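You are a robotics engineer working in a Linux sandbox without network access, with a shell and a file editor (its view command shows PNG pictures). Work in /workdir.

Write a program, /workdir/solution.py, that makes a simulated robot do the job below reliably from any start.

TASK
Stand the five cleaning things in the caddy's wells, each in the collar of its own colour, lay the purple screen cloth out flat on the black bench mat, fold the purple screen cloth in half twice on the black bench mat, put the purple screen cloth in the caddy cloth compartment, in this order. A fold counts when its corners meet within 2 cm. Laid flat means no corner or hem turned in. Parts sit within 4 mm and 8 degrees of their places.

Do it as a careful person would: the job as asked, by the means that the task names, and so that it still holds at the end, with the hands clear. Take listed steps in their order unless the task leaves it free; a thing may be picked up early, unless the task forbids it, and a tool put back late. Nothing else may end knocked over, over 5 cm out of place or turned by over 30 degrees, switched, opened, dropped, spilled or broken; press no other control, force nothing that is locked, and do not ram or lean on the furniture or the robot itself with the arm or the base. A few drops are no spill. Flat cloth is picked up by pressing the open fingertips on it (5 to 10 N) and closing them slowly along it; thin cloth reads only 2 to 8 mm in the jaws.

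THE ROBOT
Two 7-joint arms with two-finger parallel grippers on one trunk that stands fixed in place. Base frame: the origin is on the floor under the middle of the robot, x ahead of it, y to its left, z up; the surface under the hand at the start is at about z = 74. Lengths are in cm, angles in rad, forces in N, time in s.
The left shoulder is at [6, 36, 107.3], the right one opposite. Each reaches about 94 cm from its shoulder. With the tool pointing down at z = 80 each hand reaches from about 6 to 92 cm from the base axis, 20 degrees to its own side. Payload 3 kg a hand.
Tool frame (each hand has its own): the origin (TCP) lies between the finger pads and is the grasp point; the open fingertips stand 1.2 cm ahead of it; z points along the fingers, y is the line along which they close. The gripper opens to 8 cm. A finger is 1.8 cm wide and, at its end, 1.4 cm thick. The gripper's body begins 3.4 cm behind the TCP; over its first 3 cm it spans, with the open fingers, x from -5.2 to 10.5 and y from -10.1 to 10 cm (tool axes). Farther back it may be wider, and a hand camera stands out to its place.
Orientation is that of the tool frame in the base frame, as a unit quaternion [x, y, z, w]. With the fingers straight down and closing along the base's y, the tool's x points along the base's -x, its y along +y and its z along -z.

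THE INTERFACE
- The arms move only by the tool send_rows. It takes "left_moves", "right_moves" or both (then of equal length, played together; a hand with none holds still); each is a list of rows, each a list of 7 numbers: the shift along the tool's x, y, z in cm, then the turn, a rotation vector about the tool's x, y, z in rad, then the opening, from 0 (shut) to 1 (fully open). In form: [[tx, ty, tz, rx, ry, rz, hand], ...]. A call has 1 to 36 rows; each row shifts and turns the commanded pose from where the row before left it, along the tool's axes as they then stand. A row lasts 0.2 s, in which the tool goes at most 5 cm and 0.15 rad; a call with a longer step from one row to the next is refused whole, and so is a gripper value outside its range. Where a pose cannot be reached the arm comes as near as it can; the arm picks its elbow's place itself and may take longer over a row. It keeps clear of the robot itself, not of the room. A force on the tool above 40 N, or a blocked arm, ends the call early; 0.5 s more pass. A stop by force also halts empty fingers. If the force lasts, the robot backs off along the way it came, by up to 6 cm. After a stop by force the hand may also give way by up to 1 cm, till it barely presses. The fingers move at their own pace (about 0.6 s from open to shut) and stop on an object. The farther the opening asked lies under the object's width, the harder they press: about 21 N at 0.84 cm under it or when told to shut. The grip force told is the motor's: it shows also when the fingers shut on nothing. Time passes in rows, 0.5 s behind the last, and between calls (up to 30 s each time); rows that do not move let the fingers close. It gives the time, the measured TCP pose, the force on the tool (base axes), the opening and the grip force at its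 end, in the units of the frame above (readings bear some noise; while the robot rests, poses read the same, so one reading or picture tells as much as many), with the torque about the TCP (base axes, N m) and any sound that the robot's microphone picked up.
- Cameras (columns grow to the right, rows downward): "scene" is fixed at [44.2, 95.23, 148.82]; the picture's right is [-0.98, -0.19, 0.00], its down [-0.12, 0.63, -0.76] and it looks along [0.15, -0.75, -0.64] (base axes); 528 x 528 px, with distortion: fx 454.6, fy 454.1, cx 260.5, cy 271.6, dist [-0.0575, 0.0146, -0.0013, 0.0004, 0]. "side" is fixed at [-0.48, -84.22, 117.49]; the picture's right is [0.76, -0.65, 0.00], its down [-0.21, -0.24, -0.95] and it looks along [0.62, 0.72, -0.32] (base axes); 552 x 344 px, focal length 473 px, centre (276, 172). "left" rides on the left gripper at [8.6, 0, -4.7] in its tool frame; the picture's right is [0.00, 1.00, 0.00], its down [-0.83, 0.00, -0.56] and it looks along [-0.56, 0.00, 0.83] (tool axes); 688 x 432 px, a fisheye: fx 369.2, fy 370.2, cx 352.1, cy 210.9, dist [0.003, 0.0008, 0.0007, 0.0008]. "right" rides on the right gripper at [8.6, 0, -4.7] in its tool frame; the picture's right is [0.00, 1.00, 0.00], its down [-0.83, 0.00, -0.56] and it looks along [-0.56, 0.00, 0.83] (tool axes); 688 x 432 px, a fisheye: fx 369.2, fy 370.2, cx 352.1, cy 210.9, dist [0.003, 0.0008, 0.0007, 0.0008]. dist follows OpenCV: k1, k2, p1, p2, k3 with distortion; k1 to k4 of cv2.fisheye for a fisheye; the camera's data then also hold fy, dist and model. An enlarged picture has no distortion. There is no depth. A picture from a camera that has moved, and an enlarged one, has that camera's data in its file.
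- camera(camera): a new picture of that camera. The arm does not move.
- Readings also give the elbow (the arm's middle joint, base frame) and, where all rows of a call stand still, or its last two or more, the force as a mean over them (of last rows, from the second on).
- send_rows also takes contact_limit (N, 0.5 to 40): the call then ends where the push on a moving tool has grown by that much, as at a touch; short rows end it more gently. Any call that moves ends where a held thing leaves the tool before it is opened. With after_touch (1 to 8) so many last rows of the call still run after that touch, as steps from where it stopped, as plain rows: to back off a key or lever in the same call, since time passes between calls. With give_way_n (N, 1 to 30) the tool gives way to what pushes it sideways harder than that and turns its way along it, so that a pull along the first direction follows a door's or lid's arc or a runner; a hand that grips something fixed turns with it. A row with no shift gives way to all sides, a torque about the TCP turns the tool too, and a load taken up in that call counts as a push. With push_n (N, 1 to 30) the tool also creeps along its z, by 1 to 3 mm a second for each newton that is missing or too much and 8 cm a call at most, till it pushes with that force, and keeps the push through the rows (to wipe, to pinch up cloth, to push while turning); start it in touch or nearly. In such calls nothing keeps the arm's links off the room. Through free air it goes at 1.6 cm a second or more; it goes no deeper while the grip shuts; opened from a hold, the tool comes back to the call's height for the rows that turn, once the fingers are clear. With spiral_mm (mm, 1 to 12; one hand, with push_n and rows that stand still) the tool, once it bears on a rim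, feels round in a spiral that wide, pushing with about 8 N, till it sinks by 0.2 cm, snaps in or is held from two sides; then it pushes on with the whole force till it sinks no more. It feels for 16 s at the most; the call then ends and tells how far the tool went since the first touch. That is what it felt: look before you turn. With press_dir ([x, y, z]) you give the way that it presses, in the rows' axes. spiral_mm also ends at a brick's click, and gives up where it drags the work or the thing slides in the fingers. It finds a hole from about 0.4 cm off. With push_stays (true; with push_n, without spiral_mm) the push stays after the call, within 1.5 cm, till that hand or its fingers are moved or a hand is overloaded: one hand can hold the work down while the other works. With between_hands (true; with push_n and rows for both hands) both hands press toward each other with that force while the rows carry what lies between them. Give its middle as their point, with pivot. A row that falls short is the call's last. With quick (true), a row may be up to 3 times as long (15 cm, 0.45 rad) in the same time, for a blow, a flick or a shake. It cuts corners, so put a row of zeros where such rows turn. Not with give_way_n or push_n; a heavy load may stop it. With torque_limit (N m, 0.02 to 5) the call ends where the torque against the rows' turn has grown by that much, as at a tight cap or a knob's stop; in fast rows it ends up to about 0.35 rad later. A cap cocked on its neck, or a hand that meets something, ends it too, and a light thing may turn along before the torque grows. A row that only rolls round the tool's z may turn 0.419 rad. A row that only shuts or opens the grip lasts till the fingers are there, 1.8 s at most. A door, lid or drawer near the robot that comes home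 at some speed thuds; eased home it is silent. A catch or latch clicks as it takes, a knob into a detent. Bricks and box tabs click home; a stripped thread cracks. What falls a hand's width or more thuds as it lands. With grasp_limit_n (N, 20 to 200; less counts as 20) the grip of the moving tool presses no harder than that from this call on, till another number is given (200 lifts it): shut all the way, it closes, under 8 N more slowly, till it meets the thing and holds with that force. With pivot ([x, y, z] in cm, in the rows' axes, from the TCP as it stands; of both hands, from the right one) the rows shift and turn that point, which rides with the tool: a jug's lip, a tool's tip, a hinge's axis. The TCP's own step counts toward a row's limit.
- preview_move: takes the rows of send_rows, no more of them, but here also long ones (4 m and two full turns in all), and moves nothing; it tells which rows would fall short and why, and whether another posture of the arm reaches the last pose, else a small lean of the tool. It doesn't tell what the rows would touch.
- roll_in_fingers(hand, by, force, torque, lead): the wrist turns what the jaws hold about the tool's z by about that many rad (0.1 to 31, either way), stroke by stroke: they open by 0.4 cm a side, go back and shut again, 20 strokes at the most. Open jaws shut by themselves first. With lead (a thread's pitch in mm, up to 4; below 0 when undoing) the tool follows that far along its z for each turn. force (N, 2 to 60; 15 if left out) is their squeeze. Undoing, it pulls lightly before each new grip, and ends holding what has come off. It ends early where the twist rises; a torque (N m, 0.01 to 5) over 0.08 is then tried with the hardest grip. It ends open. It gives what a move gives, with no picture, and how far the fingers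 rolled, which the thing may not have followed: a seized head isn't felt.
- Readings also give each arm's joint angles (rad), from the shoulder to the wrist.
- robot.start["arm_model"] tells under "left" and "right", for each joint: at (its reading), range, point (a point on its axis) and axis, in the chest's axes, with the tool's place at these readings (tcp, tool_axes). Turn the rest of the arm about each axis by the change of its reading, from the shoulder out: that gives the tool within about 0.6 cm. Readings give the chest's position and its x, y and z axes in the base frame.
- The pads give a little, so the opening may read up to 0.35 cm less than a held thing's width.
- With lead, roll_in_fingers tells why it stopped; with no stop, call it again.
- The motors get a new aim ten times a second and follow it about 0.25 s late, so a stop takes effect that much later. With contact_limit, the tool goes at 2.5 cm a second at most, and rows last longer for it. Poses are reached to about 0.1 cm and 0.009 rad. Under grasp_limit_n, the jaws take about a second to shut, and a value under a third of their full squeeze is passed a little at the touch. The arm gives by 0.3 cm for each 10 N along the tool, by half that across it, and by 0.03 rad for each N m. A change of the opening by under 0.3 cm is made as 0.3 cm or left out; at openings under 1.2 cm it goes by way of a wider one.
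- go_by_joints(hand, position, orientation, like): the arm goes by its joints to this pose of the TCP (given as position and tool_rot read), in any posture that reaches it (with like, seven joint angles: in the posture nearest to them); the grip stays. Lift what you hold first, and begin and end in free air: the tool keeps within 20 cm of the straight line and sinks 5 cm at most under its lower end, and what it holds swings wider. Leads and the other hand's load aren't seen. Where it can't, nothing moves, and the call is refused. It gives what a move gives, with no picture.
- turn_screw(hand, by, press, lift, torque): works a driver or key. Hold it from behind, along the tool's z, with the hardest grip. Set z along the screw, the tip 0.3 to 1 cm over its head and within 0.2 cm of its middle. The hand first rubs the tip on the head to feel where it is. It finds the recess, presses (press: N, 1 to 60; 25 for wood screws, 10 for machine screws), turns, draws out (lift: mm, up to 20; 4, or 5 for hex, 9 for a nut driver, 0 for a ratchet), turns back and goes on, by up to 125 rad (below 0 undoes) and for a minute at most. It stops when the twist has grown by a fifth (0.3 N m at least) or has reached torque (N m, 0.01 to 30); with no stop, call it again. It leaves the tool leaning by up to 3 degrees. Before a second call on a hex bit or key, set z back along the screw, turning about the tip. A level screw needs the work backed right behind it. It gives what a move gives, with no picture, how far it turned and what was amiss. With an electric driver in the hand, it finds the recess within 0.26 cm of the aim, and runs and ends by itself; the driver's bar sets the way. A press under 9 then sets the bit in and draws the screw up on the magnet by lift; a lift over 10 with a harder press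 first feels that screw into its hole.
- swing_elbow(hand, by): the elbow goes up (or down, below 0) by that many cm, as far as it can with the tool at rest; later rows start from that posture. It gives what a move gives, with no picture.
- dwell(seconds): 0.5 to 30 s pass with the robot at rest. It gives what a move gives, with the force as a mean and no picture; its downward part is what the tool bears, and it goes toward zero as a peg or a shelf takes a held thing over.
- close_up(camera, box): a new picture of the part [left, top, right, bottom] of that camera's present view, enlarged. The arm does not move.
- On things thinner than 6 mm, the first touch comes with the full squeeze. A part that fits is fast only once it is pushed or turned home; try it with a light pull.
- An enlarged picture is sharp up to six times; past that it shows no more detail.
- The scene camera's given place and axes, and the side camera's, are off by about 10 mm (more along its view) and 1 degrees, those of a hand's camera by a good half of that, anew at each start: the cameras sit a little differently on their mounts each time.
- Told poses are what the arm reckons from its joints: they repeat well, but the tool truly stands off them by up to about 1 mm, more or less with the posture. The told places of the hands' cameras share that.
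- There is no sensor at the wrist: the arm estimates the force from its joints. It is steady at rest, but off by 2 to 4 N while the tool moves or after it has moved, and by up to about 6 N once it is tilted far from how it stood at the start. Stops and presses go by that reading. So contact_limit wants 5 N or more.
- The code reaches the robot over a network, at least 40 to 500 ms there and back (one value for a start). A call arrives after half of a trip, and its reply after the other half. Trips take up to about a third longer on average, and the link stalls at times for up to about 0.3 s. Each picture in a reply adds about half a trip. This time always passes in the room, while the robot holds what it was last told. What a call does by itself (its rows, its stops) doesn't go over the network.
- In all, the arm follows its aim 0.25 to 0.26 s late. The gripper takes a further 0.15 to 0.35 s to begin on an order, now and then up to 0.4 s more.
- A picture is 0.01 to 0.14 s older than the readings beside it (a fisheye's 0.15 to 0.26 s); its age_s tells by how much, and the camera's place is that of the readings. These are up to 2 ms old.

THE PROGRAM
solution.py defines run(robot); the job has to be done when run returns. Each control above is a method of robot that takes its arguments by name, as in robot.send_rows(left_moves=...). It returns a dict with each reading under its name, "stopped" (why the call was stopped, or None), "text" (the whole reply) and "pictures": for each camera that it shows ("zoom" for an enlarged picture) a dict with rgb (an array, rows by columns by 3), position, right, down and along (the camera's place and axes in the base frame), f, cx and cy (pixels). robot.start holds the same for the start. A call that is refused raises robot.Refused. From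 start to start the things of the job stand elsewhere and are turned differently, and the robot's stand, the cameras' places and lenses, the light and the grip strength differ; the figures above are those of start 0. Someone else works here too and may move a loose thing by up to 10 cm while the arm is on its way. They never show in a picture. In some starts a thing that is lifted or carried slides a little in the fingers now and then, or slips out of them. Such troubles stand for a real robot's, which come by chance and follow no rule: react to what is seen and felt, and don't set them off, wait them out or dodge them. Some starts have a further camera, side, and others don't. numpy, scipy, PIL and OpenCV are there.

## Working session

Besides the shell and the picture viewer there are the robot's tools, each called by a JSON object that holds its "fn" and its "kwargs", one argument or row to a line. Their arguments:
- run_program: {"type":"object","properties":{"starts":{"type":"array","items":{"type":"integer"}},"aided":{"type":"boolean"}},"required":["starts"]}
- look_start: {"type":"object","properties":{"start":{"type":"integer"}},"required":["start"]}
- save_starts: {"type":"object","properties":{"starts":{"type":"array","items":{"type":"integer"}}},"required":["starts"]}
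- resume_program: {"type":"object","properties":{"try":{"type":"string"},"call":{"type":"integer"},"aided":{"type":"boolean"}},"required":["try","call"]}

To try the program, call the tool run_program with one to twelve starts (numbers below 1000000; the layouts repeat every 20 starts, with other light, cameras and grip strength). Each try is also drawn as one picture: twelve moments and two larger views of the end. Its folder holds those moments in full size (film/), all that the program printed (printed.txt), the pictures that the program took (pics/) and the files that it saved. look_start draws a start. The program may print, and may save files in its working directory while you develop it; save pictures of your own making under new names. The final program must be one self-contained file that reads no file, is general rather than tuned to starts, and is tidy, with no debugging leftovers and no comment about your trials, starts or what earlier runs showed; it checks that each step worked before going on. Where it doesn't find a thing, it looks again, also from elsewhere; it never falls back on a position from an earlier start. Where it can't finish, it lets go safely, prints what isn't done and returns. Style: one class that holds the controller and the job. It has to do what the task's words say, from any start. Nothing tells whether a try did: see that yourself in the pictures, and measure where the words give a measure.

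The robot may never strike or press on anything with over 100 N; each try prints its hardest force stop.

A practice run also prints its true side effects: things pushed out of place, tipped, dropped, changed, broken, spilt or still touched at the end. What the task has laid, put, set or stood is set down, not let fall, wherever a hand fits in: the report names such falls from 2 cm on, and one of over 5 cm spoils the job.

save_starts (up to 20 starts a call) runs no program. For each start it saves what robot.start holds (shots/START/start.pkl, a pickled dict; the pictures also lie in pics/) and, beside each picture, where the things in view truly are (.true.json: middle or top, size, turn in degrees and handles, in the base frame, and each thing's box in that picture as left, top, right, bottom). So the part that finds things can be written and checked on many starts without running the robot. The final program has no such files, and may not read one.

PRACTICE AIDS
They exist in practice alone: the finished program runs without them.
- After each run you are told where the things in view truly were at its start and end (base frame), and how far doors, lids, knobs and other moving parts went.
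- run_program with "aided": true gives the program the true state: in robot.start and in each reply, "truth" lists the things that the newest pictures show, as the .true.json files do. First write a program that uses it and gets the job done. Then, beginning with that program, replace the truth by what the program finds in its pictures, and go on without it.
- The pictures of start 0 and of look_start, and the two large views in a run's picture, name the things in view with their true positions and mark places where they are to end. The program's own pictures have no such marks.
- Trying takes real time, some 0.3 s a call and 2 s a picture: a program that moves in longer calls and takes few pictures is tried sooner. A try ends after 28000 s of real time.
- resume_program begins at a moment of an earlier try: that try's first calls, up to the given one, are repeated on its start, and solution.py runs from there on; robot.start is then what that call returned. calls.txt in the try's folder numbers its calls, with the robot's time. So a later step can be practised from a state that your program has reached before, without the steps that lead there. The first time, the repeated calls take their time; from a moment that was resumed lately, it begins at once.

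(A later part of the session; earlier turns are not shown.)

```bash
cd /workdir && cat src/80_fold.py src/90_run.py
```

```text
    # ------------------------------------------------------------------ folding and stowing the cloth

    def pair(self, middle, line, apart, lean=0.0, splay=(0.0, 0.0)):
        """Poses of two hands that hold a fold whose line runs from the right hand to the left one. Both lean
        their fingers by lean to the left of that line, and by splay toward each other."""
        return {h: (middle + SIDE[h] * apart / 2 * self.at_height(self.heading(line), 0.0),
                    (line - 90 - SIDE[h] * 90, pitch, -SIDE[h] * lean)) for h, pitch in zip(HANDS, splay)}

    def tow_pair(self, pairs, step=1.5):
        self.tow(step, **{h: [pair[h] for pair in pairs] for h in HANDS})

    def withdraw(self):
        """Let go of a fold and draw the fingers out along it before they are lifted, so that they take nothing along."""
        line = self.unit(self.position("left") - self.position("right"))
        self.move(rest=3, **{h: [(self.position(h) + 0.3 * UP, None, 3.0 / 8)] for h in HANDS})
        self.move(step=1.0, **{h: [(self.position(h) + SIDE[h] * 3.5 * line + UP,)] for h in HANDS})
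        self.lift_off(*HANDS)

    def fold_once(self, box):
        """Lift the flat cloth by the line across its middle and draw it, doubled, over the bench's edge onto the mat."""
        line = self.bearing(box.leftward)
        poses = {h: (self.side(box, SIDE[h] * box.leftward) - SIDE[h] * 2.0 * box.leftward, (line - 90 - SIDE[h] * 90, 0, 0))
                 for h in HANDS}
        self.hover(poses, 4.5)
        self.check(self.pinch(poses, 4.5), "the cloth's sides could not be pinched")
        apart, middle = self.apart(), (self.position("left") + self.position("right")) / 2
        self.tow_pair([self.pair(self.at_height(middle, 93.0), line, apart)])
        self.draw_over_edge(apart, -3.0, max(21.5, 58.5 - self.spot(0)[0]))

    def draw_over_edge(self, apart, start, end, splay=(0.0, 0.0)):
        """Lower a hanging fold before the bench and draw it over the edge onto the mat, from one depth to
        another, so that its own weight keeps both halves smooth."""
        way = ((start, 93.0, 10), (start, 83.0, 12), (5, 77.5, 12), (9, 76.3, 22), (end, 76.0, 22))
        self.tow_pair([self.pair(self.spot(depth, 0, height), self.mat[2] + 90, apart, lean, splay) for depth, height, lean in way])
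        self.withdraw()
        self.cloth_place = self.spot(end - 6.5)[:2]

    def bare_lower_hem(self, box):
        """Ruck up the upper layer behind the open hem until the lower one is bare where the fingertips are to stand,
        as a pinch holds only the layer that it stands on. Returns that hem's middle and the bare strip's width."""
        hem, line, bare = self.side(box, -box.inward), self.bearing(box.inward), 0.0
        self.use("right")
        for ruck in (2.4, 1.4, 2.0, 2.6):
            poses = {"right": (hem + 4.1 * box.inward, (line + 90, 0, 0))}
            self.hover(poses, 4.5)
            self.touch(poses, 4.5, 5)
            self.gather(poses, 4.5, 4.5 - ruck, 5, box.inward)
            self.move(step=1.5, rest=2, right=[(self.at_height(self.position("right"), 83.0),),
                                               (self.at_height(hem + 4 * box.inward, 83.0), (line, 18))])
            view = self.look("right")
            lower, upper = np.transpose([self.hems(view, hem + aside * box.leftward, box.inward) for aside in (-2.8, 2.8)])
            hem, before, bare = hem + lower.max() * box.inward, bare, np.nan_to_num(np.fmin(*upper) - lower.max())
            if bare > 0.62 or bare < before - 0.3:
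                break
        self.lift_off("right")
        return hem, bare

    def fold_again(self, box):
        """Lift the folded strip by the line across its middle and draw it, doubled again, onto the mat."""
        line, (hem, bare) = self.bearing(box.inward), self.bare_lower_hem(box)
        if bare > 2.3:
            self.stage = 0
            raise Unfinished("a ridge stayed in the upper layer")
        tries = [{"left": (self.side(box, box.inward) - (1.3 + deeper) * box.inward, (line - 180, 10, 0)),
                  "right": (hem + (0.9 + deeper) * box.inward, (line, 18, 0))} for deeper in (0.0, 0.2)]
        self.hover(tries[0], 4.5)
        self.check(any(self.pinch(poses, 4.5) for poses in tries), "the folded cloth could not be pinched")
        apart, middle = self.apart(), (self.position("left") + self.position("right")) / 2
        self.tow_pair([self.pair(self.at_height(middle, 93.0), turned, apart, 0, (10, 15)) for turned in np.linspace(line + 10, 90, 9)])
        self.draw_over_edge(apart, max(-5.5, 27.0 - self.spot(0)[0]), 21.5, (10, 15))
        self.part()

    def in_compartment(self, across, height):
        return self.at_height(self.placed(self.caddy, COMPARTMENT, across), height)

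    def grip_roll(self, place, lean):
        """Pinch the packet's last fold, leaning so that one finger runs on the mat and the other stands on the cloth."""
        shape = self.overlook("left", place, 30.0)
        self.check(shape and self.form(self.rectangle(shape), 1.0) == 3, "the packet no longer lay as it was left")
        box = self.rectangle(shape)
        poses = {"left": (self.side(box, box.inward) + (lean / 15 - 0.7) * box.inward, (self.bearing(box.inward) - 90, 0, -lean))}
        self.hover(poses, 4.0)
        return self.pinch(poses, 4.0, 7, -box.inward)

    def stow(self, box):
        """Grip the packet by its last fold and trail it round, over the caddy's wall, into the compartment."""
        self.locate_caddy()
        self.check(any(self.grip_roll(box.middle, lean) for lean in (8, 13, 5, 10)), "the packet could not be gripped")
        start, yaw = self.position("left"), self.caddy[2]
        bend = [(self.at_height(start + [ahead, aside, 0], height), (yaw + turned - 90, 0, -12))
                for ahead, aside, height, turned in ((1.5, 0, 79.0, 0), (4, 2, 80.0, 22), (5, 6, 80.5, 48), (4.5, 11, 81.0, 72))]
        run = [(self.in_compartment(across, height), (yaw, 0, -12)) for across, height in ((-14, 81.3), (-8, 82.0), (2, 79.0), (7.3, 77.0))]
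        self.tow(1.2, left=bend + run)
        self.go("left", self.in_compartment(6.5, 77.0), None, 0.2, rest=3)
        self.lift_off("left")
        self.cloth_place = self.in_compartment(0, BENCH)[:2]

    def shown(self, box, slack):
        """How many of the cloth's steps look done."""
        if self.within([*self.in_compartment(0, BENCH)[:2], self.caddy[2]], box.shape.points, 10.2).all():
            square = 15.0 < box.size.min() and box.size.max() < 18.2 + slack and box.filled > 0.89 - slack / 20
            return 4 if square and max(self.waviness(box, -way) for way in (box.inward, box.leftward)) < 1.15 + slack else 0
        form = self.form(box, slack) if self.within(self.mat, box.shape.points, MAT / 2 + 0.2).all() else 0
        return form if form < 3 or self.neat(box, slack) else 0

    def next_step(self, box, tried):
        """The step that follows from how the cloth lies, or None where it has to be laid out anew."""
        flat = self.form(box, 1.5) == 1
        depths = box.shape.points[:, 0] - self.spot(0)[0]
        if depths.min() < (2.8 if flat else 0.8) and depths.max() < (36 if flat else 33) and tried.count(self.draw_back) < 2:
            return self.draw_back
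        if flat and box.gaps.max() > (0.8, 1.1, np.inf)[tried.count(self.smooth)]:
            return self.smooth
        step = (None, self.fold_once, self.fold_again, self.stow)[self.stage]
        return step if tried.count(step) < 2 else None

    def spread(self, shape, attempt):
        """Lay the cloth out: by a whole hem where one shows, else from a free corner, else from a heap.
        Neither of the first two is tried more than a few times running."""
        ends = self.hem_ends(shape) if shape.area > 450 and self.ways.count("hem") < 3 else None
        corner = self.best_corner(shape) if attempt and self.ways.count("corner") < 3 else None
        self.ways = [*self.ways[-2:], "hem" if ends else "corner" if corner else "heap"]
        if ends:
            self.take_hem(ends)
        else:
            self.hold_across(corner or self.toss(shape, attempt))
            self.hold_along()
        self.lay()

    def do_cloth(self):
        """Look at the cloth and do what follows from how it lies, until it is stowed."""
        attempts, tried, step = 0, [], None
        while True:
            box = self.rectangle(self.find_cloth(34.0 if step in (self.fold_once, self.fold_again, self.stow) else 46.0))
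            shown = self.shown(box, np.clip(0.06 * (attempts - 5), 0.0, 0.8))
            self.stage = shown if shown <= self.stage + 1 else 0
            if self.stage == len(CLOTH_STEPS):
                return
            step = self.next_step(box, tried)
            self.check(step or attempts < 30, "the cloth did not come to lie as it should")
            try:
                if step:
                    tried.append(step)
                    step(box)
                else:
                    attempts, tried, self.stage = attempts + 1, [], 0
                    self.spread(box.shape, attempts - 1)
            except Unfinished as trouble:
                print(f"Trying again, as {trouble}.")
                self.let_down()

    # ------------------------------------------------------------------ the job

    def work(self):
        self.survey()
        self.find_things()
        self.stock_caddy()
        self.cloth_place = self.heap[:, :2].mean(0) if len(self.heap) else None
        self.do_cloth()
        self.heap = np.zeros((0, 3))
        self.locate_caddy()
        self.stock_caddy()
        for hand in HANDS:
            self.park(hand)

    def give_up(self, trouble):
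        """Tell what is not done, put down whatever is held and take the hands away."""
        undone = [f"stand the {name} in its well" for name in THINGS if name not in self.stocked] + list(CLOTH_STEPS[self.stage:])
        print(f"Stopped because {trouble}. Not done: {'; '.join(undone) or 'the last look at the caddy'}.")
        try:
            if self.held and self.holding(self.held.hand, self.held):
                self.set_down(self.held.hand, self.held)
            self.let_down()
            for hand in HANDS:
                self.park(hand)
        except Unfinished as further:
            print(f"The hands could not be taken away: {further}.")


def run(robot):
    job = Job(robot)
    try:
        job.work()
    except Unfinished as trouble:
        job.give_up(trouble)
```

```bash
cd /workdir && cat src/60_clothsee.py src/70_cloth.py
```

```text
    # ------------------------------------------------------------------ seeing the cloth

    def cloth_shape(self, view):
        """The cloth's outline on the bench, counter-clockwise and evenly spaced, or None."""
        low = self.on_mat(-32, -62)
        mask, seen = self.from_above(view, self.coloured(view, PURPLE).astype(np.float32), low, low + [64, 130], CELL, BENCH + 0.1)
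        mask = ndimage.binary_opening(ndimage.binary_closing(seen & (mask > 0.5), iterations=2))
        contours, _ = cv2.findContours(mask.astype(np.uint8), cv2.RETR_EXTERNAL, cv2.CHAIN_APPROX_NONE)
        contour = max(contours, key=cv2.contourArea, default=None)
        if contour is None or cv2.contourArea(contour) * CELL ** 2 < 6:
            return None
        cells = contour[:, 0, ::-1]
        points = ndimage.gaussian_filter1d(low + cells * CELL, 1.2, axis=0, mode="wrap")
        if cv2.contourArea(points.astype(np.float32), oriented=True) < 0:
            points, cells = points[::-1], cells[::-1]
        sure = ~ndimage.binary_dilation(~seen, iterations=3)[tuple(cells.T)]
        run = np.r_[0, np.cumsum(np.linalg.norm(np.diff(points, axis=0), axis=1))]
        even = np.arange(0, run[-1], CELL)
        points = np.column_stack([np.interp(even, run, column) for column in points.T])
        shape = SimpleNamespace(view=view, points=points, sure=np.interp(even, run, sure) > 0.99,
                                area=cv2.contourArea(contour) * CELL ** 2, middle=low + np.argwhere(mask).mean(0) * CELL)
        shape.corners = self.corners(shape)
        return shape

    def corners(self, shape):
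        """The outline's pointed places, each with its two edges and how far it is from a flat right angle."""
        points, reach = shape.points, int(2.5 / CELL)
        before, after = points - np.roll(points, reach, 0), np.roll(points, -reach, 0) - points
        turn = np.degrees(np.arctan2(before[:, 0] * after[:, 1] - before[:, 1] * after[:, 0], np.sum(before * after, 1)))
        found = []
        for k in np.flatnonzero((turn == ndimage.maximum_filter1d(turn, 2 * reach, mode="wrap")) & (turn > 35)):
            arcs = [(k + way * np.arange(int(0.7 / CELL), int(4.5 / CELL))) % len(points) for way in (1, -1)]
            if not shape.sure[np.r_[k, arcs[0][:12], arcs[1][:12]]].all():
                continue
            middles = np.array([points[arc].mean(0) for arc in arcs])
            edges = np.array([np.linalg.svd(points[arc] - middle)[2][0] for arc, middle in zip(arcs, middles)])
            edges *= np.sign(np.sum(edges * (middles - points[k]), 1))[:, None]
            normals = edges[:, ::-1] * [-1, 1]
            angle = np.degrees(np.arccos(np.clip(edges[0] @ edges[1], -1, 1)))
            if not 15 < angle < 150:
                continue
            tip = np.linalg.solve(normals, np.sum(normals * middles, 1))
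            waviness = max(np.std((points[arc] - middle) @ normal) for arc, middle, normal in zip(arcs, middles, normals))
            blunt = np.linalg.norm(points - tip, axis=1).min()
            found.append(SimpleNamespace(tip=tip if blunt < 0.6 else points[k], edges=edges, inward=self.unit(edges.sum(0)),
                                         angle=angle, index=k, flaw=abs(angle - 88) / 20 + waviness / 0.15 + blunt / 0.6))
        return found

    def rectangle(self, shape):
        """The least rectangle round an outline: its size and how much of it is filled; also the four
        points where the cloth's hems would meet, and how far the outline stays from each of them."""
        box = cv2.boxPoints(cv2.minAreaRect(shape.points.astype(np.float32))).astype(float)
        ends = box[np.argsort(box @ self.heading(self.mat[2]))].reshape(2, 2, 2)
        corners = np.array([end[np.argsort(-end[:, 1])] for end in ends])
        depth, width = corners[1, 0] - corners[0, 0], corners[0, 0] - corners[0, 1]
        size = np.linalg.norm([depth, width], axis=1)
        tips = []
        for corner in corners.reshape(4, 2):
            ways = self.unit([depth, width])
            ways *= np.sign(ways @ (box.mean(0) - corner))[:, None]
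            local = (shape.points - corner) @ ways.T
            hems = [local[(np.abs(local[:, 1 - k] - 5.5) < 2) & (local[:, k] < size[k] / 2), k] for k in (0, 1)]
            tips.append(corner + [np.median(hem) if len(hem) else 0.0 for hem in hems] @ ways)
        return SimpleNamespace(tips=np.array(tips), size=size, inward=self.unit(depth), leftward=self.unit(width),
                               middle=box.mean(0), filled=shape.area / size.prod(), shape=shape,
                               gaps=cdist(tips, shape.points).min(1))

    def side(self, box, way):
        """The middle of that side of a rectangle's cloth which faces a way."""
        offsets = box.shape.points - box.middle
        return box.middle + way * np.median((offsets @ way)[(np.abs(offsets @ [-way[1], way[0]]) < 3.5) & (offsets @ way > 0)])

    def form(self, box, slack=0.0):
        """1, 2 or 3 where a rectangle is the cloth laid flat, neatly folded once or neatly folded twice; else 0."""
        for form, size, over, filled, gap in ((1, (CLOTH, CLOTH), 3.2, 0.945, 1.1),
                                              (2, (CLOTH / 2, CLOTH), 2.4, 0.935, 1.2),
                                              (3, (CLOTH / 2, CLOTH / 2), 2.55, 0.9, (1.8, 1.8, 2.6, 1.8))):
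            excess = box.size - size
            if (-0.5 < excess.min() and excess.sum() < over + slack and box.filled > filled - slack / 100
                    and np.all(box.gaps - slack < gap)):
                return form
        return 0

    def waviness(self, box, way):
        """How far the side of a folded packet that faces a way strays from a straight line."""
        along, out = np.transpose((box.shape.points - box.middle) @ np.transpose([[-way[1], way[0]], way]))
        side = (np.abs(along) < 6.3) & (out > 0)
        return np.ptp(out[side] - np.polyval(np.polyfit(along[side], out[side], 1), along[side]))

    def shading(self, view, origin, ways, spans, blur):
        """How steeply the cloth's shading changes, as it does at ridges and hems, on a grid along two ways."""
        steps = np.stack(np.meshgrid(*(np.arange(*span, 0.25) for span in spans)), -1)
        pixels = self.project(view, self.at_height(origin + steps @ ways, BENCH + 0.1))
        shade = np.log(self.sample(cv2.GaussianBlur(self.grey(view), (0, 0), blur), pixels) + 5)
        return steps, np.hypot(*np.gradient(shade, 0.25))

    def neat(self, box, slack):
        """Whether a packet on the mat shows no stray corner at its hems and no ridge that would draw one in."""
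        _, slopes = self.shading(box.shape.view, box.middle, np.array([box.inward, box.leftward]), ((-6.5, 4.5), (-5.0, 6.0)), 2.9)
        return self.waviness(box, -box.inward) < 0.42 + slack / 2 and np.percentile(slopes, 98) < 0.17 + slack / 8

    def hems(self, view, point, inward):
        """Where the lower and the upper hem of the folded cloth lie, measured inward from a point. The lower one
        is the cloth's outline; the upper one shows as a thin dark line, and is NaN where it does not."""
        depth, across = np.arange(-2.0, 5.5, 0.04), np.linspace(-0.8, 0.8, 15)
        pixels = self.project(view, self.at_height(self.placed([*point, self.bearing(inward)], *np.meshgrid(depth, across)), BENCH + 0.1))
        tint = self.sample(self.tint(view, PURPLE), pixels).mean(0)
        lower = depth[np.argmax(tint > 0.3 * np.percentile(tint, 80))]
        groove = ndimage.gaussian_filter(np.log(self.sample(self.grey(view), pixels) + 5), (0.7, 1.8), order=(0, 2))
        lines = depth[np.argmax(groove * (np.abs(depth - lower - 2.1) < 1.8), axis=1)]
        upper = np.median(lines)
        return lower, upper if np.mean(np.abs(lines - upper) < 0.3) > 0.6 else np.nan

    def trailing(self, shape, direction):
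        """The well formed corner that lies farthest in a direction, or else the outline's farthest point."""
        tip = shape.points[np.argmax(shape.points @ direction)]
        inward = self.bearing(shape.points[np.linalg.norm(shape.points - tip, axis=1) < 6].mean(0) - tip)
        blunt = SimpleNamespace(tip=tip, edges=self.heading(inward + np.array([-45, 45])).T, angle=90, flaw=3.5)
        corners = [c for c in shape.corners if c.tip @ direction > tip @ direction - 4 and c.angle < 125]
        return max([*corners, blunt], key=lambda c: c.tip @ direction - 2 * c.flaw)

    def roughness(self, view, corner):
        """How much the shading shows of folds or other layers just inside a corner."""
        steps, slopes = self.shading(view, corner.tip, corner.edges, [(0.8, 6.5)] * 2, 1.0)
        return np.percentile(slopes[steps.sum(-1) < 8], 90)

    def best_corner(self, shape):
        """The corner that lies flattest and freest of those which the right hand can take, or None."""
        rated = [(c.flaw + self.roughness(shape.view, c) / 0.15, c) for c in shape.corners if self.can_take("right", c, 1)]
        return min((option for option in rated if option[0] < 3.3), key=lambda option: option[0], default=(0, None))[1]

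    def hem_ends(self, shape):
        """Two clean corners with a whole hem between them, the one for the left hand first, or None. A cloth
        that lies nearly flat is rather taken so that it turns over, which brings up what is tucked under it."""
        options = []
        for a, b in ((a, b) for a in shape.corners for b in shape.corners if max(a.flaw, b.flaw) < 2.0):
            way, line = self.unit(a.tip - b.tip), self.bearing(a.tip - b.tip)
            hem = int(np.argmax(a.edges @ -way))
            if (-2.4 < np.linalg.norm(a.tip - b.tip) - CLOTH < 1.5 and min(a.edges[hem] @ -way, b.edges[1 - hem] @ way) > 0.95
                    and -25 < line < 140 and self.can_take("left", a, hem) and self.can_take("right", b, 1 - hem)):
                options.append((a.flaw + b.flaw + abs(line - 90) / 60 + 1.5 * (hem != (shape.area > 900)), (a, b)))
        return min(options, key=lambda option: option[0], default=(0, None))[1]

    # ------------------------------------------------------------------ handling the cloth

    def spot(self, depth, across=0.0, height=BENCH):
        """A point at a depth from the bench's front edge, across from the lane that both hands reach well."""
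        return self.at_height(self.on_mat(depth - FRONT, np.clip(-self.mat[1] - 2, -8.0, 4.0) + across), height)

    def leaning(self, yaw, lean, toward):
        """The stance at a yaw in which the fingers lean toward a bearing."""
        return (yaw, *(lean * self.heading(toward - yaw)))

    def pose_at(self, hand, position, yaw):
        """A position with the stance at this yaw that leans least and still reaches it."""
        stances = [self.leaning(yaw, lean, self.azimuth(hand, position)) for lean in (0, 4, -4, 8, -8, 12, -12, 16, 20)]
        return np.array(position, float), next((s for s in stances if self.reaches(hand, position, s, 0.7)), stances[0])

    def can_take(self, hand, corner, hem):
        """Whether a corner lies on the bench where a hand, in line with one of its hems, gets both fingertips onto it."""
        point = self.at_height(corner.tip + 3 * corner.inward, BENCH + 2)
        position, stance = self.pose_at(hand, point, self.easy_yaw(hand, point, self.bearing(corner.edges[hem])))
        return corner.tip[0] > self.spot(0.5)[0] and self.reaches(hand, position, stance, 0.7) and abs(stance[2]) < 5

    def overlook(self, hand, point, height=40.0):
        """The cloth's outline, seen from nearly straight above a point, or None."""
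        for pitch in (-25, -15, -5, 5, 15):
            sight = self.heading(pitch + 27)
            eye = self.at_height(point, BENCH) + height * np.array([-sight[1], 0, sight[0]])
            position = eye - self.tool(0, pitch) @ [8.6, 0, -4.7]
            if self.reaches(hand, position, (0, pitch), 1.0):
                break
        self.travel(hand, position, (0, pitch), 0.2)
        return self.cloth_shape(self.look(hand))

    def find_cloth(self, height=46.0):
        """The cloth's outline, looked for first where it was left and then all over the bench."""
        for place in (self.cloth_place, self.spot(21), self.on_mat(-3, -41), self.on_mat(-3, 35)):
            shape = None
            for _ in range(0 if place is None else 3):
                hand = "left" if place[1] > self.spot(21, 6)[1] else "right"
                self.use(hand)
                shape = self.overlook(hand, place, height)
                if not shape or shape.sure.mean() > 0.99:
                    break
                place, height = shape.middle, 46.0
            if shape:
                self.cloth_place = shape.middle
                return shape
        raise Unfinished("the cloth was not found")

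    def has_cloth(self, *hands):
        return all(0.07 < self.width(hand) < 1.5 and self.opening[hand] == 0 for hand in hands)

    def apart(self):
        return float(np.linalg.norm(self.position("left") - self.position("right")))

    def hover(self, poses, gap):
        """Bring one or both hands over their poses; two of them turn before they come near each other."""
        if len(poses) == 2:
            self.move(**{h: [(self.at_height(p, 92.0) + [0, SIDE[h] * max(17 - abs(p[1] - self.spot(0)[1]), 0), 0], s, gap / 8)]
                         for h, (p, s) in poses.items()})
        self.move(**{h: [(self.at_height(p, 89.0), s, gap / 8)] for h, (p, s) in poses.items()})

    def touch(self, poses, gap, force):
        """Set the fingertips of one or both hands, gap apart, down on the cloth."""
        self.move(step=2.0, **{h: [(self.at_height(p, BENCH + 4.8), s, gap / 8)] for h, (p, s) in poses.items()})
        self.check(all(self.arrived(h, self.at_height(p, BENCH + 4.8), s, 0.6) for h, (p, s) in poses.items()),
                   "a hand did not reach the cloth")
        self.move(step=0.8, options={"contact_limit": 8}, **{h: [(self.at_height(p, BENCH + TIP + 0.65),)] for h, (p, _) in poses.items()})
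        self.send({h: [[0.0] * 6 + [gap / 8]] * 2 for h in poses}, push_n=force)

    def gather(self, hands, gap, end, force, toward=(0.0, 0.0)):
        """Close the pressed fingertips slowly from gap to end; the finger on the side `toward` stays in place."""
        for _ in range(3):
            gaps = np.r_[gap, np.arange(gap - 0.4, max(end, 1.3), -0.4), [g for g in (0.9, 0.45) if end < g < gap], [end] * 4]
            ways = {h: self.at_height(toward, 0.0) @ self.orientation(h) / 2 for h in hands}
            rows = {h: [[*(ways[h] * shut).tolist(), 0.0, 0.0, 0.0, g / 8] for g, shut in zip(gaps, -np.diff(np.r_[gap, gaps]))]
                    for h in hands}
            if not self.send(rows, push_n=force):
                return
            gap = max(end, *(self.width(h) for h in hands))

    def pinch(self, poses, gap, force=7, toward=(0.0, 0.0)):
        """Pinch up the cloth with one or both hands; returns whether they hold it."""
        self.touch(poses, gap, force)
        self.gather(poses, gap, 0.0, force, toward)
        self.move(step=0.6, rest=1, **{h: [(self.position(h) + 1.2 * UP, None, 0.0)] for h in poses})
        if self.has_cloth(*poses):
            return True
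        self.release(*poses)
        return False

    def lift_off(self, *hands):
        self.move(step=2.0, **{h: [(self.at_height(self.position(h), max(89.0, self.position(h)[2])),)] for h in hands})

    def release(self, *hands, gap=4.0):
        """Open the fingers where they are and lift them off."""
        self.move(rest=3, **{h: [(None, None, gap / 8)] for h in hands})
        self.lift_off(*hands)

    def take(self, hand, corner, hem, along=1.3, across=3.2, gap=4.0):
        """Pinch the cloth at a corner, a little along one of its hems, closing along the other."""
        for attempt in range(3):
            yaw = self.easy_yaw(hand, corner.tip, self.bearing(corner.edges[hem]))
            if not -185 < SIDE[hand] * (yaw - self.azimuth(hand, corner.tip)) < 95:
                yaw -= 180 * np.sign(yaw)
            self.travel(hand, *self.pose_at(hand, self.at_height(corner.tip, 89.0), yaw), 0.2)
            shape = self.cloth_shape(self.look(hand))
            self.check(shape and cdist([corner.tip], shape.points).min() < 2.0, "the cloth's corner was not where it had been seen")
            corner = min((c for c in shape.corners if np.linalg.norm(c.tip - corner.tip) < 2.5), key=lambda c: c.flaw, default=corner)
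            yaw += self.wrap(self.bearing(corner.edges[hem]) - yaw, 180)
            point = corner.tip + (along + 0.3 * attempt) * corner.edges[hem] + (across + 0.5 * attempt) * corner.edges[1 - hem]
            if self.pinch({hand: self.pose_at(hand, self.at_height(point, BENCH + 2), yaw)}, gap + 0.8 * attempt):
                return
        raise Unfinished("the cloth's corner could not be pinched")

    def tow(self, step=2.5, **paths):
        """Lead the held cloth along a path for each hand."""
        self.check(not self.move(step=step, rest=1, **paths) and self.has_cloth(*paths), "the cloth was lost on the way")

    def lead(self, hand, points, yaw, step=2.5):
        """Lead the cloth with one hand through points given as (depth, across, height)."""
        self.tow(step, **{hand: [self.pose_at(hand, self.spot(*point), yaw) for point in points]})

    def lead_both(self, points, apart, yaws=(-90, 90), step=2.5):
        """The same with both hands side by side; the points are for the middle between them."""
        self.tow(step, **{hand: [self.pose_at(hand, self.spot(depth, across + SIDE[hand] * apart / 2, height), yaw)
                                 for depth, across, height in points] for hand, yaw in zip(HANDS, yaws)})

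    def pause(self):
        """Let the hanging cloth come to rest."""
        self.call("dwell", seconds=1.5)

    def stretch(self, most):
        """Draw the hands apart until the cloth between them is taut; returns how far apart they are."""
        self.go("left", self.position("left") + [0, max(most - self.apart(), 0.1), 0], step=0.25, options={"contact_limit": 5})
        return self.apart()

    def let_down(self):
        """Lower whatever cloth the hands still hold onto the mat, let go, and take the hands away."""
        hands = [hand for hand in HANDS if self.has_cloth(hand)]
        if hands:
            middle = np.mean([self.position(hand) for hand in hands], axis=0)
            if middle[2] > 80 or middle[0] < self.spot(3)[0]:
                goal = self.spot(18, 0, 78.5)
                shifts = [self.at_height(goal, max(middle[2], 86.0)) - middle, goal - middle]
                self.move(step=2.5, **{hand: [(self.position(hand) + shift,) for shift in shifts] for hand in hands})
                self.cloth_place = goal[:2]
            self.release(*hands)
        self.part()

    def part(self):
        """Lift both hands and take them to their own sides."""
        self.lift_off(*HANDS)
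        if self.apart() < 34:
            self.move(**{h: [(self.position(h) + [0, SIDE[h] * 14, 3],)] for h in HANDS})

    # ------------------------------------------------------------------ laying the cloth out

    def toss(self, shape, attempt):
        """Take the cloth up at one place and trail it out on the mat, so that the corner farthest from there lies
        free. Returns that corner."""
        reach = shape.points - shape.middle
        farthest = np.argmax(np.linalg.norm(reach, axis=1)) + attempt * len(reach) // 4
        point = shape.middle + reach[farthest % len(reach)] * (0.55 if attempt and self.within(self.mat, shape.middle, MAT / 2) else 0.0)
        hand = "right" if self.reaches("right", self.at_height(point, BENCH + TIP), (0, 0), 0.5) else "left"
        self.use(hand)
        pose = self.pose_at(hand, self.at_height(point, BENCH + 3.5), 0)
        self.travel(hand, self.at_height(pose[0], 90.0), pose[1], 0.75)
        self.go(hand, pose[0], step=1.0, options={"contact_limit": 6})
        self.move(rest=3, **{hand: [(None, None, 0.0)]})
        self.check(self.has_cloth(hand) or self.pinch({hand: pose}, 5.0), "the cloth could not be taken up")
        self.cloth_place = self.spot(19, -6)[:2]
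        start = -34 if hand == "right" else -10
        self.tow(3.0, **{hand: [self.pose_at(hand, point, 0) for point in (self.at_height(pose[0], 112.0), self.spot(19, start, 114.0))]})
        self.pause()
        self.lead(hand, [(19, start, 106.0), (19, 5, 80.0), (19, 11, 78.0)], 0, 3.0)
        self.release(hand)
        self.use("right")
        return self.free_corner("right", self.spot(21, -10), -90)

    def free_corner(self, hand, point, way):
        shape = self.overlook(hand, point)
        self.check(shape, "the cloth was not where it had been laid")
        return self.trailing(shape, self.heading(way))

    def hold_across(self, first):
        """Get two opposite corners into the hands: trailed by one, the cloth shows the other at its end."""
        self.use("right")
        self.take("right", first, 1)
        self.cloth_place = self.spot(17, -16)[:2]
        across = self.position("right")[1] - self.spot(0)[1]
        self.lead("right", [(19, across / 2, 100.0), (17, 7, 121.0)], 135, 3.5)
        self.pause()
        self.lead("right", [(17, 7, 118.5), (17, -2, 114.5), (17, -12, 109.0), (17, -35, 83.0), (17, -42, 77.5)], 135, 3.0)
        corner = self.free_corner("left", self.spot(17, -6), 90)
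        self.check(np.linalg.norm(corner.tip - self.position("right")[:2]) > 33.0, "the opposite corner did not lie free")
        self.take("left", corner, 1, 1.5, 6.5)

    def hold_along(self):
        """Trail the cloth by its diagonal, which shows a third corner, and move the left hand to that one."""
        yaws = (self.stance("left")[0] + self.wrap(-45 - self.stance("left")[0], 180), 135)
        near = max(4.0, 36.0 - self.spot(0)[0])
        self.cloth_place = self.spot(near + 18)[:2]
        self.lead_both([(17, -10, 96.0), (near + 4, -1, 103.0)], np.clip(self.apart() - 4, 24, 28), yaws, 3.0)
        apart = self.stretch(40.0) - 1.2
        self.check(apart > 31.0, "the cloth was not held by opposite corners")
        self.pause()
        self.lead_both([(near + depth, -1, height) for depth, height in ((0, 102.0), (0, 98.5), (6, 95.5), (11, 91.5), (23, 80.0), (27, 78.0))],
                       apart, yaws)
        self.release("left")
        self.go("right", None, self.leaning(135, 24, 80))
        corner = self.free_corner("left", self.spot(near + 14), 195)
        hem = self.position("right")[:2] - corner.tip
        self.check(21 < np.linalg.norm(hem) < 32, "no neighbouring corner lay free")
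        self.take("left", corner, int(np.argmax(corner.edges @ hem)))

    def take_hem(self, ends):
        """Take two neighbouring corners, one in each hand, and turn the hem between them across the bench."""
        self.use("right")
        for hand, corner, other in (("right", ends[1], ends[0]), ("left", ends[0], ends[1])):
            self.take(hand, corner, int(np.argmax(corner.edges @ (other.tip - corner.tip))))
        line, middle = self.bearing(ends[0].tip - ends[1].tip), (self.position("left") + self.position("right")) / 2
        middles = np.linspace(self.at_height(middle, 92.0), self.spot(22, 0, 98.0), 6)
        self.tow_pair([self.pair(middle, turned, 25.0, 0, (12, 12)) for middle, turned in zip(middles, np.linspace(line, 90, 6))], 2.5)

    def lay(self):
        """Lay the cloth down toward the robot. Where enough of it lies on the mat, the hem that was held
        is let go over the bench's edge, where it unfolds."""
        self.cloth_place = self.spot(19)[:2]
        self.lead_both([(22, 0, 98.0), (20, 0, 109.0)], np.clip(self.apart() - 2, 21, 22), step=3.0)
        apart = self.stretch(28.5) - 0.7
        self.check(apart > 22.0, "the cloth was not held by the ends of a hem")
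        self.pause()
        self.lead_both([(34, 0, 109.0), (34, 0, 105.5), (27, 0, 102.0), (21, 0, 97.5), (6, 0, 82.0)], apart, step=2.0)
        view = self.look("left")
        band = [self.spot(depth, across) for depth in (17, 18, 19) for across in range(-9, 10)]
        self.check(np.mean(self.sample(self.coloured(view, PURPLE), self.project(view, band))) > 0.7, "the cloth did not hang open")
        self.lead_both([(5, 0, 81.0), (-3, 0, 77.5)], apart, step=2.0)
        self.release(*HANDS)
        self.use("right")
        shape = self.overlook("right", self.spot(15), 42.0)
        self.check(shape, "the cloth was not where it had been laid")
        self.draw_back(self.rectangle(shape))

    def draw_back(self, box):
        """Press on the cloth's far side and slide it back from the bench's edge onto the mat, which smooths it."""
        points = ndimage.gaussian_filter1d(box.shape.points, 2, axis=0, mode="wrap")
        places = {h: points[np.argmax(points @ [1.0, SIDE[h]])] - [2.4, SIDE[h] * 2.8] for h in HANDS}
        spread = places["left"] - places["right"]
        if spread[1] < 22.5 or abs(spread[0]) > 8:
            far = np.median(points[points[:, 0] > points[:, 0].max() - 2], axis=0)
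            places = {"left" if far[1] > self.spot(0)[1] else "right": far + 4 * self.unit(box.shape.middle - far)}
            self.use(*places)
        poses = {h: self.pose_at(h, self.at_height(place, BENCH + 2), -SIDE[h] * 30) for h, place in places.items()}
        self.hover(poses, 0.0)
        self.touch(poses, 0.0, 6.5)
        goals = {h: self.pose_at(h, [self.spot(35.0)[0], *self.position(h)[1:]], -SIDE[h] * 30) for h in poses}
        self.move(step=0.7, rest=1, options={"push_n": 6.5}, **{h: [goal] for h, goal in goals.items()})
        self.part()
        self.cloth_place = self.spot(22)[:2]

    def smooth(self, box):
        """Brush the corners that are curled in outward with a shut fingertip."""
        for tip in box.tips[box.gaps > 0.75]:
            hand, out = "left" if tip[1] > box.middle[1] else "right", self.unit(tip - box.middle)
            yaw = self.wrap(self.bearing(out) + SIDE[hand] * 20, 180) - SIDE[hand] * 20
            end, stance = self.pose_at(hand, self.at_height(tip, BENCH + TIP + 0.4), yaw)
            start = end - 7.0 * self.at_height(out, 0.0)
            self.use(hand)
            self.travel(hand, start + 3 * UP, stance, 0.0)
            self.move(step=0.4, rest=2, options={"contact_limit": 8}, **{hand: [(start,), (end,)]})
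            self.lift_off(hand)
```

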